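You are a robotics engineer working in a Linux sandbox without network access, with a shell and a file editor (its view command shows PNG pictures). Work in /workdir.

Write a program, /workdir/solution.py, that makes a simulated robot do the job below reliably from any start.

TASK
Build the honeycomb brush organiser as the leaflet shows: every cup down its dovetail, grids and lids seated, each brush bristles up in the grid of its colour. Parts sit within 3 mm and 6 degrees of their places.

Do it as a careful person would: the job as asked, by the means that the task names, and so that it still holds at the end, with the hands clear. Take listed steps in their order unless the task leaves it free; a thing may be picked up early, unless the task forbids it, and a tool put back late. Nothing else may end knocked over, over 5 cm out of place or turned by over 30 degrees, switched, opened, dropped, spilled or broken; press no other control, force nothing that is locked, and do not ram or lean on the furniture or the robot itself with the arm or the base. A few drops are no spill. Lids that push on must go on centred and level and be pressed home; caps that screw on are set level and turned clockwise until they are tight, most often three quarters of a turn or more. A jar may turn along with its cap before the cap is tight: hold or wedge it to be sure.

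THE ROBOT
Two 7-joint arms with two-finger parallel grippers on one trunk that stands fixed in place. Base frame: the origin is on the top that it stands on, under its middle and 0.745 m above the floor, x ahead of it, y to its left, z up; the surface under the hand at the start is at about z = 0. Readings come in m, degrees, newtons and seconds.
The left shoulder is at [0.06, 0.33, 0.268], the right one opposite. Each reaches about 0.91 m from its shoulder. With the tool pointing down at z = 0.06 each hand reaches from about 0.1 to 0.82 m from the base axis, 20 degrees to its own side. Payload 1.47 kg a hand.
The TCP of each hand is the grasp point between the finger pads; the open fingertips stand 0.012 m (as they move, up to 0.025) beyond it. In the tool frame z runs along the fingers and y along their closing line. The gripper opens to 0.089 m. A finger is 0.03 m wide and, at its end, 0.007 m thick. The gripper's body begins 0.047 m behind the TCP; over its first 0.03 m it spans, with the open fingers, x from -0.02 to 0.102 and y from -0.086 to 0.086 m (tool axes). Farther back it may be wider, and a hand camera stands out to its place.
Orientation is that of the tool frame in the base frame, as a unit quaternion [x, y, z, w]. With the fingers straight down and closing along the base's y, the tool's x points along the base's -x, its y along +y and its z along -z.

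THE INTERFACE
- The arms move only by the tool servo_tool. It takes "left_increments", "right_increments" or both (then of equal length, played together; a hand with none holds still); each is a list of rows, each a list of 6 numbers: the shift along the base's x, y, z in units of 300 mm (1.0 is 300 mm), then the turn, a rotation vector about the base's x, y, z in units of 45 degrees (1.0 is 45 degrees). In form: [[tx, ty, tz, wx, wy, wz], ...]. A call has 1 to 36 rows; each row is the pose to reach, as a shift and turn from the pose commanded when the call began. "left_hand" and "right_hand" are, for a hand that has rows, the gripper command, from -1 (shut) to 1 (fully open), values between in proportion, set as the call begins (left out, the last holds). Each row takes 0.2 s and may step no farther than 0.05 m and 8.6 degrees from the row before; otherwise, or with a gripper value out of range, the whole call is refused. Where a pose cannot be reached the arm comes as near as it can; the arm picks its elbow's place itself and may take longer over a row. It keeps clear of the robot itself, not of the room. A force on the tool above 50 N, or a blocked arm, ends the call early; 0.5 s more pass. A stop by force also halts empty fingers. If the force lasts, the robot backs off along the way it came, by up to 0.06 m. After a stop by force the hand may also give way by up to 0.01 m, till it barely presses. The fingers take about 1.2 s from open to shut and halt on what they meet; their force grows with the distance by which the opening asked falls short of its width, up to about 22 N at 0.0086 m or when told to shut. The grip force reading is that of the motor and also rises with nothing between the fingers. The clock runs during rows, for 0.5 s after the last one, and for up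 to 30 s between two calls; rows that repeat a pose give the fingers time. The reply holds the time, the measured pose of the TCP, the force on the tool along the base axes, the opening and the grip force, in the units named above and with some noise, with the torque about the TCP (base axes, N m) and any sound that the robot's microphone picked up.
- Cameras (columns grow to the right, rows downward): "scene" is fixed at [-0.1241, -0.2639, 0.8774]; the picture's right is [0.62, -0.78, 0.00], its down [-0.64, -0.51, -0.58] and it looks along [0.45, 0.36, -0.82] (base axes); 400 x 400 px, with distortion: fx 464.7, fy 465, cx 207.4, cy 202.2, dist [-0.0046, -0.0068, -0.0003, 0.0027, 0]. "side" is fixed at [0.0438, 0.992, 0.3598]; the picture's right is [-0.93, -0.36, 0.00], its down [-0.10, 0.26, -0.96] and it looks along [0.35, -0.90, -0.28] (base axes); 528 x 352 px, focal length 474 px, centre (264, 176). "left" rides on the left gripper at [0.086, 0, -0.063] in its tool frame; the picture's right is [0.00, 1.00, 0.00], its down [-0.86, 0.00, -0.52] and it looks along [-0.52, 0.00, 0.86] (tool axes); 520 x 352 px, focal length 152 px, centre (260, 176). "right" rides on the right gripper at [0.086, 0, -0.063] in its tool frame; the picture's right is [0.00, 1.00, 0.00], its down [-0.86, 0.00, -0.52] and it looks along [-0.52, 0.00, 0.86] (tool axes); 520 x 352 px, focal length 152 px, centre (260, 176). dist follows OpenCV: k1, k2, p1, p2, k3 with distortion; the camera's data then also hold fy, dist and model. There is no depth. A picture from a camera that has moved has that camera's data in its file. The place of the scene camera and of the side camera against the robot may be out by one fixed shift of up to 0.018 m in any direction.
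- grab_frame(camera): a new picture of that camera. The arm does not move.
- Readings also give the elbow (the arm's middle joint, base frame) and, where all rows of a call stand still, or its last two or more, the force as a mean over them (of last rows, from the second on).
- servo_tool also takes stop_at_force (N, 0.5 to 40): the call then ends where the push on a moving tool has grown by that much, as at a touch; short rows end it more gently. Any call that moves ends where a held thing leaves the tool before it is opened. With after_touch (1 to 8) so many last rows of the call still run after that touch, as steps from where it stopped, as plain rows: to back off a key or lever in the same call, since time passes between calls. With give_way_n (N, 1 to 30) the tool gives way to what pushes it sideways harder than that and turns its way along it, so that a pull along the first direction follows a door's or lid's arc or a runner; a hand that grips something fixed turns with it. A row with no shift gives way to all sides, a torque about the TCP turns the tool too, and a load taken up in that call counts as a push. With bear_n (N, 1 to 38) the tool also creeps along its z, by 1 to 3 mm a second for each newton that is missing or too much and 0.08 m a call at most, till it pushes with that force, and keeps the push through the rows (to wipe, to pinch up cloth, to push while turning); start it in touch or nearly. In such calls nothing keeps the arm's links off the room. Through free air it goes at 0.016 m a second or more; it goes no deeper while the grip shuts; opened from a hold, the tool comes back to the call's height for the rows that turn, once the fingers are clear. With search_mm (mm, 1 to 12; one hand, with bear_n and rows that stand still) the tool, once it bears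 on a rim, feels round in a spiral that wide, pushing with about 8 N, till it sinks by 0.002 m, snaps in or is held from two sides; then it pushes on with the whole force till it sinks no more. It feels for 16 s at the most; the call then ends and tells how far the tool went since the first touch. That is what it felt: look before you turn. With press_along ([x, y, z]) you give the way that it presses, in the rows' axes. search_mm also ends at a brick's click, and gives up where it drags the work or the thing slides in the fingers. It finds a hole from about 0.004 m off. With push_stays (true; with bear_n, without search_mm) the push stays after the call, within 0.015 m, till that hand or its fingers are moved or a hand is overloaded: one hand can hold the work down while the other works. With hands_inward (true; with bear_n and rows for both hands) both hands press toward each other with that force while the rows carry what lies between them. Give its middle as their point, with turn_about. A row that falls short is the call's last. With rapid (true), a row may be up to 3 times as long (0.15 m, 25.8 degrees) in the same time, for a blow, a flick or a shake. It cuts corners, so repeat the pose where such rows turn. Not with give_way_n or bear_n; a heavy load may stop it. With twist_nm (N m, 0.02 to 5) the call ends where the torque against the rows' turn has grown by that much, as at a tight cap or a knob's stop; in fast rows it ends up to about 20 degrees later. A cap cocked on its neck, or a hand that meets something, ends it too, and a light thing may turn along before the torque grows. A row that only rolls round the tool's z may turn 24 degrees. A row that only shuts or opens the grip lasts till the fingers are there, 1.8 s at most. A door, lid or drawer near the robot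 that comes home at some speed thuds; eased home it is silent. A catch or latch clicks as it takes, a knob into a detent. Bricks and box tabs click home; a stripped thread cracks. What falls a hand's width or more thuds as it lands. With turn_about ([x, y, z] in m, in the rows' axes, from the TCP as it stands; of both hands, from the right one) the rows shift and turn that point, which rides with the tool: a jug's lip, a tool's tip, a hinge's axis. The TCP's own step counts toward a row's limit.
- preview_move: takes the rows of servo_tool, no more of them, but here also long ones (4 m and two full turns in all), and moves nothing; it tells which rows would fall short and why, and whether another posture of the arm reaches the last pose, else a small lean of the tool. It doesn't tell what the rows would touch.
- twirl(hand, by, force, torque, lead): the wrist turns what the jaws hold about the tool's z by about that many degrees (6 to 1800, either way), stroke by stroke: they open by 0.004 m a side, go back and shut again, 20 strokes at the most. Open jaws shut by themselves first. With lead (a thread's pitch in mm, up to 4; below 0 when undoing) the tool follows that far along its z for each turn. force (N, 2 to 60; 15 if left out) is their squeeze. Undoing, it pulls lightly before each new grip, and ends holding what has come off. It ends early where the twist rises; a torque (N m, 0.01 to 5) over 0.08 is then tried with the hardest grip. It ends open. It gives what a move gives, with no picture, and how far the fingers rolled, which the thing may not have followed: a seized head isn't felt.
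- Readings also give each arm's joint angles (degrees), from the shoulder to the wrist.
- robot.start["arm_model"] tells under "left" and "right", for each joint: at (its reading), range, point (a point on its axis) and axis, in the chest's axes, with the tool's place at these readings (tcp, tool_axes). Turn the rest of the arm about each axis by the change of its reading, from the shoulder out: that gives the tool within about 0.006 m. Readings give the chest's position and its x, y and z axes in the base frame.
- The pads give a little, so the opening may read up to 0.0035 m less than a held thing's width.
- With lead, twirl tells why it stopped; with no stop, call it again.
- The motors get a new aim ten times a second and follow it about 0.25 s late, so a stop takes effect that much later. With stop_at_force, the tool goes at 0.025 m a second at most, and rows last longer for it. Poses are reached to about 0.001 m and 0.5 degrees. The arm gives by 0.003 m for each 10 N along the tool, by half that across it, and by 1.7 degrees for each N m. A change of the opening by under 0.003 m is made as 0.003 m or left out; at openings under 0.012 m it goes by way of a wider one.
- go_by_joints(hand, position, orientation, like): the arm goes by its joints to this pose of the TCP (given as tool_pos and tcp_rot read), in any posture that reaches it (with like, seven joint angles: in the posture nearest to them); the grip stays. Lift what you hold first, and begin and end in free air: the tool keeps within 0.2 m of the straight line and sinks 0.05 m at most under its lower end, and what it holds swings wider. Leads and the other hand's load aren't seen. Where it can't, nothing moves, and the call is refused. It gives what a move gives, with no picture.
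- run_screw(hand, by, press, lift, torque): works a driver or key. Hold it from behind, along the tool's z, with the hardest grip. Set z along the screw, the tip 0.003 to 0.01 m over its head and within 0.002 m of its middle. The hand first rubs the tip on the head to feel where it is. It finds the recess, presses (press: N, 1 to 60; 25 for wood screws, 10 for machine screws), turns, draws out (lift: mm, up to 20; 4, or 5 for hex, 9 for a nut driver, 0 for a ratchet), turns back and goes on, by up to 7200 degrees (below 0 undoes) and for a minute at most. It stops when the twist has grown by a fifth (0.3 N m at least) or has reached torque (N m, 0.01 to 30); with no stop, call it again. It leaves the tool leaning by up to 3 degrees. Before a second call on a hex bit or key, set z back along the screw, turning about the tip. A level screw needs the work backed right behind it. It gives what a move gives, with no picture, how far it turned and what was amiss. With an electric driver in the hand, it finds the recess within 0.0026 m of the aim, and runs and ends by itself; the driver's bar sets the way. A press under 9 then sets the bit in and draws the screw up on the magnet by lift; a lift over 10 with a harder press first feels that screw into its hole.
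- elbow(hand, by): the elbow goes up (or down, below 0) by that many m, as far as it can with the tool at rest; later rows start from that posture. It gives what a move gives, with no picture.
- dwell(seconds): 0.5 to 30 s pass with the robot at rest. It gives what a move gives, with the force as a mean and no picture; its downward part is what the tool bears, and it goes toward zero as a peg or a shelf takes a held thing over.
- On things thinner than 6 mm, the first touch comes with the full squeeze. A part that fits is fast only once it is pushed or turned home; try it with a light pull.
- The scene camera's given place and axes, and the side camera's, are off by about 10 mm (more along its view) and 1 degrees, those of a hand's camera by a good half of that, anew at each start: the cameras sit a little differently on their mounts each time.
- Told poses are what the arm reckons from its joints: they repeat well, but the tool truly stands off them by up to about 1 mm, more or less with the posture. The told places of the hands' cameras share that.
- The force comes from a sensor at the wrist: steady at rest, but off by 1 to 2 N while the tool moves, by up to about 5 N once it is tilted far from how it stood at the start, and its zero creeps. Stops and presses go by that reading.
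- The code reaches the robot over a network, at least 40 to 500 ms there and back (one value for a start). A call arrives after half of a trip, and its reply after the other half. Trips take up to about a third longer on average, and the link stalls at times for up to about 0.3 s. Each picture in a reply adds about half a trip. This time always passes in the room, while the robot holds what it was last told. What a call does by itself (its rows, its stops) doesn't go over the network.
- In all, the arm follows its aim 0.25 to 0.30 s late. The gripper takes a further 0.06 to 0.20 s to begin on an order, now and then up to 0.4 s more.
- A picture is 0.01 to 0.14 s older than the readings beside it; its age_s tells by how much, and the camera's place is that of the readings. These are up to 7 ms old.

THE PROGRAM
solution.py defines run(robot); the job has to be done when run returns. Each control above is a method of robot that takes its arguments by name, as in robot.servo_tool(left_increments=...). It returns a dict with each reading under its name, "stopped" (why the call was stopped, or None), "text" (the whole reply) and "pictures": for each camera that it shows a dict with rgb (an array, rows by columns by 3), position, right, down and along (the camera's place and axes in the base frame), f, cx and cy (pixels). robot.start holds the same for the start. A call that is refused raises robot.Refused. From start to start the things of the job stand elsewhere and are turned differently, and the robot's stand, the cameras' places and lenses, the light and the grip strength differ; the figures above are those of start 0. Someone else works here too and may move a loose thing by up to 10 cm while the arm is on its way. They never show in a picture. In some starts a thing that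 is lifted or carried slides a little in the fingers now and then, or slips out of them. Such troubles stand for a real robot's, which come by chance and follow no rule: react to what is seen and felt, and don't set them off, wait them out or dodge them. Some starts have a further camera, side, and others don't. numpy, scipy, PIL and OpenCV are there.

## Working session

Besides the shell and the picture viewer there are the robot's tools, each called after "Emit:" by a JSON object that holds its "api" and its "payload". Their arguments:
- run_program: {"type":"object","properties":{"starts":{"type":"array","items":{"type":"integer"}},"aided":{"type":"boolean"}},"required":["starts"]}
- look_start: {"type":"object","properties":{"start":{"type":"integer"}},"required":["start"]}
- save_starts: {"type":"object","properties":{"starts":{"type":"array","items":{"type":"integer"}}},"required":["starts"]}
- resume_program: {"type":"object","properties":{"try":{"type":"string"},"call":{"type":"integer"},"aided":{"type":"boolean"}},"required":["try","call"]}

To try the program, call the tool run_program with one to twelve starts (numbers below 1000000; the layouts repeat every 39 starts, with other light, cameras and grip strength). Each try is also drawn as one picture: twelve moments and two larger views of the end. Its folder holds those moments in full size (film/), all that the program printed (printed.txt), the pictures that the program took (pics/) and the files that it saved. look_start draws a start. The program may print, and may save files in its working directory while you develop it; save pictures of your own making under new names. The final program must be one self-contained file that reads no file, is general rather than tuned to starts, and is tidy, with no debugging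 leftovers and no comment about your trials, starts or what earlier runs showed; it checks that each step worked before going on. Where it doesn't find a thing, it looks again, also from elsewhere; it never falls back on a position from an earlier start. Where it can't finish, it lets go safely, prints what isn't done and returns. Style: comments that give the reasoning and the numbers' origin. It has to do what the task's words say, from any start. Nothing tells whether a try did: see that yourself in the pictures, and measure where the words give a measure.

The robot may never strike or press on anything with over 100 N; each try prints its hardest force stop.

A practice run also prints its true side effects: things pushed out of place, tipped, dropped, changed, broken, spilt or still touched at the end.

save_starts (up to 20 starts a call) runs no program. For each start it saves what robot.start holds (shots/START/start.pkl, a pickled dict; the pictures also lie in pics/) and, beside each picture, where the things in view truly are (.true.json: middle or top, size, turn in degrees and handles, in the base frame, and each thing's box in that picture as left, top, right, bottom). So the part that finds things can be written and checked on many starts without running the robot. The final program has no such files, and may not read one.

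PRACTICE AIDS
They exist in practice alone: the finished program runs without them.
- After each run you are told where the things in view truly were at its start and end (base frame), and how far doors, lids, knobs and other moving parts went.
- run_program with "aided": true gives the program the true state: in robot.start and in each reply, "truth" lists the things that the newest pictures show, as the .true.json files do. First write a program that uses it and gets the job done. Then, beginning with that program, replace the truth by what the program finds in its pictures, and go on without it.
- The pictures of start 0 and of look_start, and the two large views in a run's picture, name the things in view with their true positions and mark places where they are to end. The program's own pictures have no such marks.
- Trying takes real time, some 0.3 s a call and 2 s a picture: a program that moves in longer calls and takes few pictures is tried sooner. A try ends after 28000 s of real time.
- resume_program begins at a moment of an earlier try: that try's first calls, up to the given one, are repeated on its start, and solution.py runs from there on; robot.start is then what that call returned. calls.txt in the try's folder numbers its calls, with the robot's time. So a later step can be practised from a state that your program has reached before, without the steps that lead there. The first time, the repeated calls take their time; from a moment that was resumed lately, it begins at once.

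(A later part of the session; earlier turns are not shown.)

View /workdir/runs/029_start61/film.png

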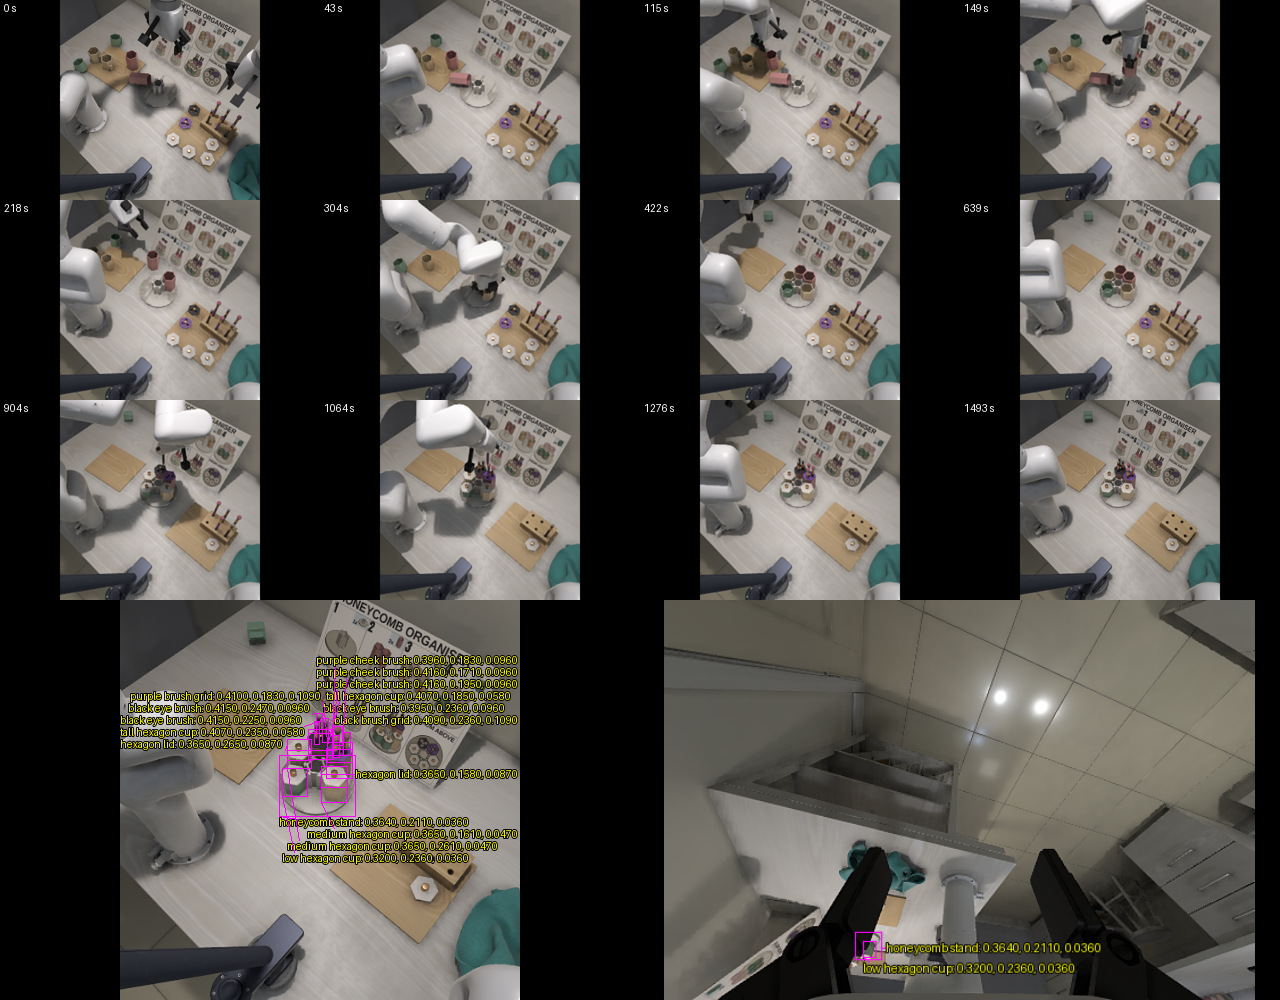

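```bash
cd /workdir && wc -l src/*.py && cat src/g_planner.py
```

```text
   107 src/a_geometry.py
   312 src/b_shapes.py
   275 src/c_vision.py
   175 src/d_arm.py
   338 src/e_finding.py
   193 src/f_world.py
   423 src/g_planner.py
   707 src/h_job.py
  2530 total


# ----------------------------------------------------------------------------
# Ways to hold a part.
# ----------------------------------------------------------------------------
RELEASE = 0.006     # the jaws open by this much to let go


class Grasp:
    """The tool's pose in a part's frame, and the width that the jaws hold.

    spare is the room on each side as they come down, stand_off the way back along the fingers
    until they are clear of the part, and cost how much less the grasp is liked than the best.
    A grasp across corners lets the part turn: it will do to set a part up, but not to fit it.
    """

    def __init__(self, tool, width, spare, stand_off, cost, firm=True):
        self.tool, self.width, self.stand_off, self.cost, self.firm = tool, width, stand_off, cost, firm
        self.opening = width + 2 * spare


def fingertips_at(place, side, pitch, width, across=0.0, beyond=0.0):
    """The tool with the middle of its fingertips at place, then shifted along its own x and z."""
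    return hand_pose(place, side, pitch) @ shift(across, 0, beyond - fingertip(width))


def cup_grasps(kind):
    """From outside at the rim. The slanting ones, and those across corners, are for a cup that has fallen;
    one that lies in a tight place is taken round its middle, or by no more than half of two flats."""
    pitches = (0, 15, -15, 30, -30, 45, -45, 60, -60, 90, -90, 120, -120, 135, -135)
    for side, pitch, shallow in itertools.product(range(0, 360, 30), pitches, (False, True)):
        corners, steep = side % 60 == 0, abs(pitch) <= 30
        if corners and (abs(pitch) < 30 or shallow):
            continue
        width = 2 * FLAT / (np.cos(np.pi / 6) if corners else 1)
        depth, slant = 0.011 if shallow and steep else 0.022, abs(heading(pitch)[1])
        height = np.interp(abs(pitch), (60, 120), (CUP_HEIGHT[kind] - depth, depth))
        if shallow and not steep:
            tool = fingertips_at(UP * height, side, pitch, width)
        else:
            # A finger is as wide as a flat, so on the flats beside the rail it has to keep 4 mm back from the hub.
            back = heading(side) * 0.004 * np.sign(heading(side)[0].round(1)) * (not corners)
            tool = fingertips_at(UP * height - back, side, pitch, width, beyond=0.012 * slant)
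        # With the camera on the rail's side, one picture shows both the rail and its slot.
        cost = abs(pitch) / 90 + 2 * corners + 0.3 * shallow + 0.3 * (heading(side)[0] < 0.5)
        yield Grasp(tool, width, 0.004 if shallow and not steep else 0.007, depth + 0.014 + 0.03 * slant, cost, not corners)


def cover_grasps(kind):
    """By the knob, the pads 2 mm above the plate; one that lies on its back, by the plate's edges."""
    for side in range(0, 360, 30):
        width = 2 * KNOB_RADIUS[kind]
        for pitch in (0, 15, -15):
            height = LID_TOP + 0.002 + 0.015 * abs(heading(pitch)[1])
            yield Grasp(fingertips_at(UP * height, side, pitch, width), width, 0.008, 0.03, abs(pitch) / 30)
        width = 2 * FLAT / (np.cos(np.pi / 6) if side % 60 == 0 else 1)
        for pitch in (75, -75, 90, -90, 105, -105, 120, -120, 135, -135):
            yield Grasp(fingertips_at(UP * 0.008, side, pitch, width, beyond=0.006), width, 0.008, 0.045, 2)


def brush_grasps(kind):
    """By the ferrule, with a corner of the slanting pads: they pass under the bristles, and
    the camera, level with the grip, sees the whole handle and the hole that it is to enter."""
    width = FERRULE_WIDTH
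    # Pitch, the corner's height, how far it reaches past the axis, and cost. The third way clears a grid's
    # knob, and the later ones the table beside a brush that lies.
    ways = ((-35, 0.118, 0.008, 0), (-45, 0.122, 0.008, 0.3), (-32, 0.125, 0.006, 0.7),
            (-60, 0.125, 0.004, 1.5), (-45, 0.125, 0.004, 1.8), (-33, 0.125, 0.004, 2.1))
    for side, (pitch, height, past, cost) in itertools.product(range(0, 360, 15), ways):
        tool = fingertips_at(UP * height - heading(side) * past, side, pitch, width, across=0.015)
        yield Grasp(tool, width, 0.007, 0.04, cost)
    # One that lies in a tight place is taken square on, wherever there is room along it.
    for side, pitch, height in itertools.product(range(0, 360, 15), (-90, 90), (0.04, 0.065, 0.09, 0.118)):
        yield Grasp(fingertips_at(UP * height, side, pitch, width, beyond=0.003), width, 0.003, 0.02, 2, False)


def box_distance(points, boxes):
    outside = np.maximum(np.maximum(boxes[:, 0] - points[:, None], points[:, None] - boxes[:, 1]), 0)
    return np.sqrt((outside * outside).sum(axis=2).min(initial=1))


def clears_part(grasp, kind):
    """Whether the hand, opened a little, is clear of the very part that it is to hold."""
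    return box_distance(apply(inverse(grasp.tool), SHAPES[kind].skin), hand_boxes(grasp.width + RELEASE)) > 0.0005


GRASPS = {kind: [grasp for grasp in make(kind) if clears_part(grasp, kind)]
          for kinds, make in ((CUPS, cup_grasps), (COVERS, cover_grasps), (BRUSHES, brush_grasps)) for kind in kinds}


# ----------------------------------------------------------------------------
# Planning: which arm, which grasp, which posture and which way.
# ----------------------------------------------------------------------------
LINK_RADIUS = 0.055
STEEPEST = 66       # degrees by which the tool may lean: beyond that the hand's body meets the table
SHOVE = 0.035       # room for an open finger and a lean
MAST = np.linspace((0, 0, 0), (0, 0, 0.6), 16)      # the scene camera's, between the shoulders
MAST_BRACKET = prism_shape(rectangle(-0.1, 0.105, -0.045, 0.045), 0, 0.125)
# The wall is at x = 0.735, and its spotlight, 0.1 m across, faces out at (0.595, -0.065, 0.56). The robot may
# stand 0.05 m nearer, 0.11 m to either side and turned by 6 degrees. These bounds add 25 mm to all that.
WALL, WALL_SLANT = 0.68, 0.1
LAMP = np.array([[(0.5, -0.25, 0.485), (0.75, 0.12, 0.635)]])


def lowest(tool, gap, load=()):
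    """The height of the lowest point of the hand and of its load (points in the tool frame)."""
    boxes = hand_boxes(gap)
    own = (boxes.mean(axis=1) @ tool[2, :3] - (boxes[:, 1] - boxes[:, 0]) / 2 @ np.abs(tool[2, :3])).min()
    return tool[2, 3] + (np.reshape(load, (-1, 3)) @ tool[2, :3]).min(initial=own)


def load_of(thing, grasp):
    return apply(inverse(grasp.tool), thing.shape.skin[::3]) if thing else np.zeros((0, 3))


def lean_of(tool):
    return 180 - tilt_of(tool)


def detours(arm, goal, joints):
    """Postures that may serve as stops between the arm's present one and joints."""
    for (tool, near), rise in itertools.product(((arm.tool, arm.joints), (goal, joints)), (0.05, 0.11)):
        yield arm.solve(lifted(tool, rise), near)
    for share in (0, 0.25, 0.5, 0.75, 1):
        posture = arm.joints + (joints - arm.joints) * share
        for lean, turn in itertools.product((0, -12, -30), (0, 25, -25, 50, -50)):
            yield posture + (turn, lean, 0, 0, 0, 0, 0)
        for lean, bend in ((-10, 115), (-25, 135), (-35, 120)):     # drawn in, the tool pointing down
            yield np.array([posture[0], lean, 0, bend, 0, 180 - lean - bend, posture[6]])


class Space:
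    """The room that some things leave free."""

    def __init__(self, things):
        clouds = [apply(thing.pose, thing.shape.skin) for thing in things]
        self.cloud = np.vstack([MAST_BRACKET.skin, *clouds]).astype(np.float32)
        self.parts = np.vstack([np.zeros((1, 3)), *(c for c, thing in zip(clouds, things) if thing.kind != "leaflet")])
        self.tree = spatial.cKDTree(self.cloud, balanced_tree=False)

    def round_hand(self, tool, gap, most):
        boxes, points = np.float32(hand_boxes(gap)), apply(np.float32(inverse(tool)), self.cloud)
        boxes[0, 0, 1] = boxes[1, 0, 1]     # nothing else is to come between the jaws either
        near = (points > boxes.min(axis=(0, 1)) - most) & (points < boxes.max(axis=(0, 1)) + most)
        return min(most, box_distance(points[near.all(axis=1)], boxes))

    def round_points(self, points, most):
        return self.tree.query(points, distance_upper_bound=most)[0].min(initial=most)

    def top(self, point, radius):
        """The height of what stands within radius of a plumb line through point."""
        return self.parts[np.hypot(*(self.parts - point).T[:2]) < radius, 2].max(initial=0)


class Station:
    """An arm at a place of work: the tool's pose and the joints there."""

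    def __init__(self, arm, tool, joints, cost):
        self.arm, self.tool, self.joints, self.cost = arm, tool, joints, cost

    def check(self, tool):
        """A pose worked out from newer pictures has to be near the one for which there is known to be room."""
        distance, angle = gap_between(tool, self.tool)
        if distance > 0.008 or angle > 8:
            raise Setback("the part or its place has shifted")


class Planner:
    def __init__(self, world, arms):
        self.world, self.arms = world, arms
        self.refused = []       # stations that the robot turned down
        self.blocked = []       # poses of the tool on the way to which the fingers met something
        self.bumps = []         # where the wrist was when a swing met something
        self.rests = {}
        for arm in arms:
            # At rest an arm points out to its own side, so that its elbow does not lean over the work.
            outward = 72 * np.sign(arm.shoulder[1])
            tool = hand_pose(arm.shoulder * (1, 1, 0) + heading(outward) * 0.47 + UP * 0.3, outward)
            self.rests[arm] = Station(arm, tool, next(arm.postures(tool)), 0)
        self.rest_links = {arm: np.vstack(arm.links(rest.joints)[1:]) for arm, rest in self.rests.items()}

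    @property
    def ceiling(self):
        """How high a thing may stand that has not been seen."""
        return BOARD_TOP + (BRUSH_LENGTH if any(map(self.world.missing, BRUSHES)) else CUP_HEIGHT["tall"] + 0.005)

    def other(self, arm):
        return self.arms[1 - self.arms.index(arm)]

    def space(self, *but):
        return Space([thing for thing in self.world.things if thing not in but])

    def body_slack(self, arm, joints, gap, space):
        """By how much a posture is clear of the robot itself, of the room and of the things."""
        tool, upper, fore = arm.links(joints)
        back, boxes, other = inverse(tool), hand_boxes(gap), self.rest_links[self.other(arm)]
        links = np.vstack([upper[8:], fore])
        whole = np.vstack([links, apply(tool, [(0, 0, -0.15), (0, 0, -0.03), (0.06, 0, -0.07)])])
        return min(box_distance(apply(back, upper), boxes) - 0.068,     # what the robot allows to its own links
                   box_distance(apply(back, other), boxes) - 0.15,      # and to the other arm's
                   box_distance(apply(back, MAST), boxes) - 0.06,
                   spatial.distance.cdist(links, other).min() - 0.19,
                   spatial.distance.cdist(links, MAST).min() - 0.06 - LINK_RADIUS,
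                   space.round_points(links, 0.1) - 0.02 - LINK_RADIUS,
                   links[:, 2].min() - 0.03 - LINK_RADIUS,
                   (WALL - WALL_SLANT * np.abs(whole[:, 1]) - whole[:, 0]).min() - LINK_RADIUS,
                   box_distance(whole, LAMP) - LINK_RADIUS,
                   *(np.linalg.norm(fore[-1] - wrist) - 0.06 for wrist in self.bumps))

    def above(self, tool, gap, space, load=()):
        """The tool raised until hand and load are 25 mm above all that stands near."""
        top = max(self.ceiling, space.top(tool[:3, 3], 0.16))
        return lifted(tool, max(0, top + 0.025 - lowest(tool, gap, load)))

    def is_barred(self, tool, gap, floor):
        """Whether the fingers have met something there before, or would meet a board beside a part that rests on floor."""
        if any(distance < 0.006 and angle < 10 for distance, angle in (gap_between(tool, other) for other in self.blocked)):
            return True
        return (floor < BOARD_TOP / 2 and lowest(tool, gap) < BOARD_TOP
                and box_distance(apply(inverse(tool), self.world.boards), hand_boxes(gap)[:4]) < 0.002)

    def reach(self, arm, poses, gap, space, over=False):
        """A station at the first of the poses, from which the arm reaches the others too."""
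        for joints in arm.postures(poses[0], over):
            if any(bad.arm is arm and np.abs(bad.joints - joints).max() < 8 for bad in self.refused):
                continue
            chain = (arm.solve(goal, joints) for goal in poses)
            if all(arm.allows(link) and link[3] > 42 and self.body_slack(arm, link, gap, space) > 0 for link in chain):
                return Station(arm, poses[0], joints, abs(joints[2]) / 80 + max(0, joints[3] - 165) / 15)
        return None

    def station(self, arm, thing, place, grasp, gap, space, over=False):
        """How an arm can take a thing at place, or let go of it there, with its jaws at gap; or None."""
        tool = place @ grasp.tool
        backed = tool @ shift(z=-grasp.stand_off)
        # A grip is never quite as planned, so less is asked once the part is held.
        floor = np.clip(apply(place, thing.shape.skin)[:, 2].min(), 0, BOARD_TOP)
        if lowest(tool, grasp.width) < floor - 0.002 * bool(arm.held) or self.is_barred(tool, gap, floor):
            return None
        room = 0.007
        for step in [tool, between(tool, backed, 0.5), backed, lifted(tool, 0.02), lifted(tool, 0.05), lifted(backed, 0.04)]:
            room = space.round_hand(step, gap, room)
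            if room < (0.0004 if arm.held else 0.0012):
                return None
        highest = self.above(tool, gap, space, load_of(thing, grasp))
        found = self.reach(arm, [tool, backed, highest, self.above(lifted(backed, 0.04), gap, space)], gap, space, over)
        if found:
            found.cost += (0.007 - room) / 0.006
        return found

    def stations(self):
        """The same as a function that remembers its answers: many grasps of a symmetric part come to one."""
        spaces, known = {}, {}

        def station(arm, thing, place, grasp, gap, over):
            tool = place @ grasp.tool
            key = arm, over, round(gap, 4), np.round(tool + 0.0, 4).tobytes()
            if key not in known and lean_of(tool) < STEEPEST:
                spaces[thing] = spaces.get(thing) or self.space(thing)
                known[key] = self.station(arm, thing, place, grasp, gap, spaces[thing], over)
            return known.get(key)
        return station

    def holds(self, thing, targets, firm):
        """The ways (arm, grasp, wrist turned over) to leave a part at one of the targets."""
        station = self.stations()
        return [(arm, grasp, over) for arm, grasp, over in itertools.product(self.arms, GRASPS[thing.kind], (False, True))
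                if (grasp.firm or not firm) and any(
                    station(arm, thing, place, grasp, grasp.width + RELEASE, over) for place, _ in targets)]

    def transfer(self, things, targets, busy, firm=True, next_holds=None):
        """The best way to bring one of the things to one of the targets, as (thing, grasp, station to take
        it, target's index, station to leave it); or None. busy is the arm that is not at rest.

        targets are (pose, cost). If the arm holds the thing already, only the second half is planned.
        The robot does not turn a loaded wrist over, so both stations have it the same way round.
        With next_holds, only targets count at which the thing can be taken again in one of these.
        """
        options = []
        for thing in things:
            held = busy.held is thing
            for grasp, arm in itertools.product([busy.grasp] if held else GRASPS[thing.kind], [busy] if held else self.arms):
                start = thing.pose @ grasp.tool
                usable = (held or lean_of(start) < STEEPEST) and (grasp.firm or not firm)
                for k, (target, cost) in enumerate(targets if usable else ()):
                    end = target @ grasp.tool
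                    if lean_of(end) < STEEPEST:
                        # The wrist's roll and the distance stand in for the time that the way takes.
                        rolls = [wrap(bearing(tool[:3, 0]) - bearing(tool[:3, 3] - arm.shoulder)) for tool in (start, end)]
                        cost += (grasp.cost + (lean_of(start) + lean_of(end)) / 120 + 0.7 * (arm is not busy)
                                 + abs(rolls[0] - rolls[1]) / 600 + max(np.abs(rolls)) / 900
                                 + max(0.5, np.linalg.norm(start[:2, 3] - arm.shoulder[:2])))
                        options += [(cost + 2.4 * over, arm, thing, grasp, k, over)
                                    for over in ([arm.turned_over] if held else (False, True))]
        station, found = self.stations(), []

        def leads_on(thing, place):
            return any(station(arm, thing, place, grasp, grasp.opening, over) for arm, grasp, over in next_holds)

        for cost, arm, thing, grasp, k, over in sorted(options, key=lambda option: option[0]):
            # Stations only add to the cost, so those that come later can gain little.
            if found and cost > min(found, key=lambda way: way[0])[0] - 0.15 - 0.02 * len(found):
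                break
            start = busy.held is thing or station(arm, thing, thing.pose, grasp, grasp.opening, over)
            end = start and station(arm, thing, targets[k][0], grasp, grasp.width + RELEASE, over)
            if end and (not next_holds or leads_on(thing, targets[k][0])):
                start = end if busy.held is thing else start
                found.append((cost + start.cost + end.cost, thing, grasp, start, k, end))
        return min(found, key=lambda way: way[0])[1:] if found else None

    def shove(self, thing):
        """A way to push a part into the open with the shut fingers, as (station behind it, shift); or None."""
        skin, alone, others, found = thing.skin, Space([thing]), self.space(thing), []
        bottom, top = skin[:, 2].min(), skin[:, 2].max()
        for way in range(0, 360, 30):
            push = heading(way) * SHOVE
            rooms = [others.round_points(skin + push * share, 0.04) for share in (0, 0.25, 0.5, 0.75, 1, 1.5)]
            if min(rooms) < min(rooms[0] - 0.001, 0.004) or rooms[-1] < 0.01:
                continue
            # Low down is best, lest it tip. Where it lies against something, the tips get behind it only near its top.
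            for rise, side, lean in itertools.product((0.004, 0.02, 0.038), (90, -90), (0, 20, -20)):
                tips = pose(thing.middle * (1, 1, 0) + UP * (bottom + rise), rotation(heading(way + 90) * lean))
                tools = (pose(-heading(way) * back) @ tips @ fingertips_at((0, 0, 0), way + side, 0, 0)
                         for back in np.arange(0.006, 0.1, 0.002) if bottom + rise < top - 0.005)
                tool = next((tool for tool in tools if alone.round_hand(tool, 0, 0.003) > 0.002), None)
                if tool is None or any(self.is_barred(pose(push * share) @ tool, 0, bottom) for share in (0, 0.5)):
                    continue
                path = [tool, pose(push / 2) @ tool, pose(push) @ tool, lifted(tool, 0.03), self.above(tool, 0, others)]
                if all(others.round_hand(step, 0, 0.003) > 0.002 for step in path) and alone.round_hand(path[3], 0, 0.003) > 0.002:
                    stations = filter(None, (self.reach(arm, path, 0, others) for arm in self.arms))
                    found += [(at.cost + 10 * rise + abs(lean) / 100 - 50 * rooms[4], at, push) for at in stations]
        return min(found, key=lambda way: way[0])[1:] if found else None

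    def viewpoint(self, arm, point, height, back, sides, pitch):
        """The quickest easy station with the camera at height, and back from point toward one of the sides."""
        space, found = self.space(arm.held), []
        for side in sides:
            tool = hand_pose((0, 0, 0), side, pitch)
            tool[:3, 3] = point * np.array([1, 1, 0]) + heading(side) * back + UP * height - tool[:3, :3] @ MOUNT[:3, 3]
            tool = self.above(tool, arm.gap, space, load_of(arm.held, arm.grasp))
            if space.round_hand(tool, arm.gap, 0.03) > 0.02:    # the leaflet stands higher than the hand rises
                found.append(self.reach(arm, [tool], arm.gap, space))
        found = [at for at in found if at and at.cost < 0.8]
        return min(found, key=lambda at: 3 * at.cost + np.abs(at.joints - arm.joints).max() / 90, default=None)

    def route(self, arm, goal, joints):
        """Postures on the way to goal, such that even swings from one to the next keep clear; or None."""
        space, load = self.space(arm.held), load_of(arm.held, arm.grasp)

        def slack(posture):
            """What is to spare: for the hand, for its load, for the load beside the arm's own foot, and so on."""
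            tool, upper, _ = arm.links(posture)
            carried = apply(tool, load)
            return np.array([space.round_hand(tool, arm.gap, 0.02) - 0.02, space.round_points(carried, 0.02) - 0.02,
                             spatial.distance.cdist(carried, np.vstack([upper, MAST])).min(initial=1) - 0.03 - LINK_RADIUS,
                             lowest(tool, arm.gap, load) - self.ceiling - 0.01, self.body_slack(arm, posture, arm.gap, space)])

        def is_clear(a, b):
            count = int(np.abs((b - a) * (1, 1, 1, 1, 0.6, 0.6, 0.3)).max() / 3) + 2    # steps of about 25 mm
            return all(all(slack(a + (b - a) * ((k * 0.618) % 1)) > needed) for k in range(1, count + 1))

        def legs(a, b):
            """The robot makes a swing as asked only if the tool neither strays far nor sinks on it, nor
            tips a load. It does not find a posture again in which the wrist is straight."""
            tools = np.array([arm.forward(posture)[0] for posture in np.linspace(a, b, 9)])
            places, leans = tools[:, :3, 3], [lean_of(tool) for tool in tools]
            strays = np.linalg.norm(places - np.linspace(places[0], places[-1], 9), axis=1).max()
            tips = arm.held and max(leans) > max(leans[0], leans[-1]) + 5
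            if strays < 0.15 and places[:, 2].min() > places[[0, -1], 2].min() - 0.035 and not tips:
                return [b]
            middle = max((a + (b - a) * share for share in (0.5, 0.4, 0.6, 0.3, 0.7)), key=lambda stop: min(abs(stop[5]), 9))
            return legs(a, middle) + legs(middle, b)

        # The way may be as tight as its ends are, so long as the goal itself touches nothing.
        if np.any(slack(joints) < (-0.018, -0.018, -0.018, -np.inf, -0.008)):
            return None
        needed = np.min([np.zeros(5), slack(arm.joints), slack(joints)], axis=0) - 0.004
        if is_clear(arm.joints, joints):
            return legs(arm.joints, joints)
        stops = [stop for stop in detours(arm, goal, joints) if arm.allows(stop) and abs(stop[5]) > 9 and all(slack(stop) > needed)]
        stops = np.array([arm.joints, joints, *stops])
        # Take the shortest chain of stops, and strike out its first swing that is not clear, until all are.
        lengths = spatial.distance.cdist(stops, stops, "chebyshev") + spatial.distance.cdist(stops, stops) / 2 + 30
        cleared = {}
        while len(cleared) < 600:
            toward = csgraph.dijkstra(lengths, indices=1, return_predecessors=True)[1]
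            if toward[0] < 0:
                break
            way, here = [], 0
            while here != 1:
                swing = here, toward[here]
                if swing not in cleared:
                    cleared[swing] = is_clear(*stops[list(swing)])
                if not cleared[swing]:
                    lengths[swing] = lengths[swing[::-1]] = 0
                    break
                way, here = way + legs(*stops[list(swing)]), swing[1]
            else:
                return way
        return None

    def order(self, slots):
        """Put in order slots that may be filled in any: last the easiest to reach with all others filled."""
        filled, order = {slot: Thing(slot.kind, slot.pose) for slot in slots}, []

        def effort(slot):
            thing, best = filled[slot], np.inf
            space = Space(self.world.built() + self.world.of_kind("leaflet") + [t for t in filled.values() if t is not thing])
            targets = slot.targets()[:1 + (slot.kind in CUPS)]
            for over, (place, cost), arm, grasp in itertools.product((False, True), targets, self.arms, GRASPS[slot.kind]):
                cost += grasp.cost + 0.7 * (arm.name == "right") + 1.2 * over
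                if cost < best - 0.3 and grasp.firm and lean_of(place @ grasp.tool) < 50:
                    station = self.station(arm, thing, place, grasp, grasp.width + RELEASE, space, over)
                    best = min(best, cost + station.cost if station else np.inf)
            return best

        while len(filled) > 1:
            # The brushes' colours take turns: in their rack, those of one colour box in one of the other.
            kinds = [slot.kind for slot in filled]
            due = [slot for slot in filled if slot.kind not in BRUSHES or 2 * kinds.count(slot.kind) >= len(kinds)]
            order.insert(0, min(due, key=effort))
            del filled[order[0]]
        return [*filled, *order]
```

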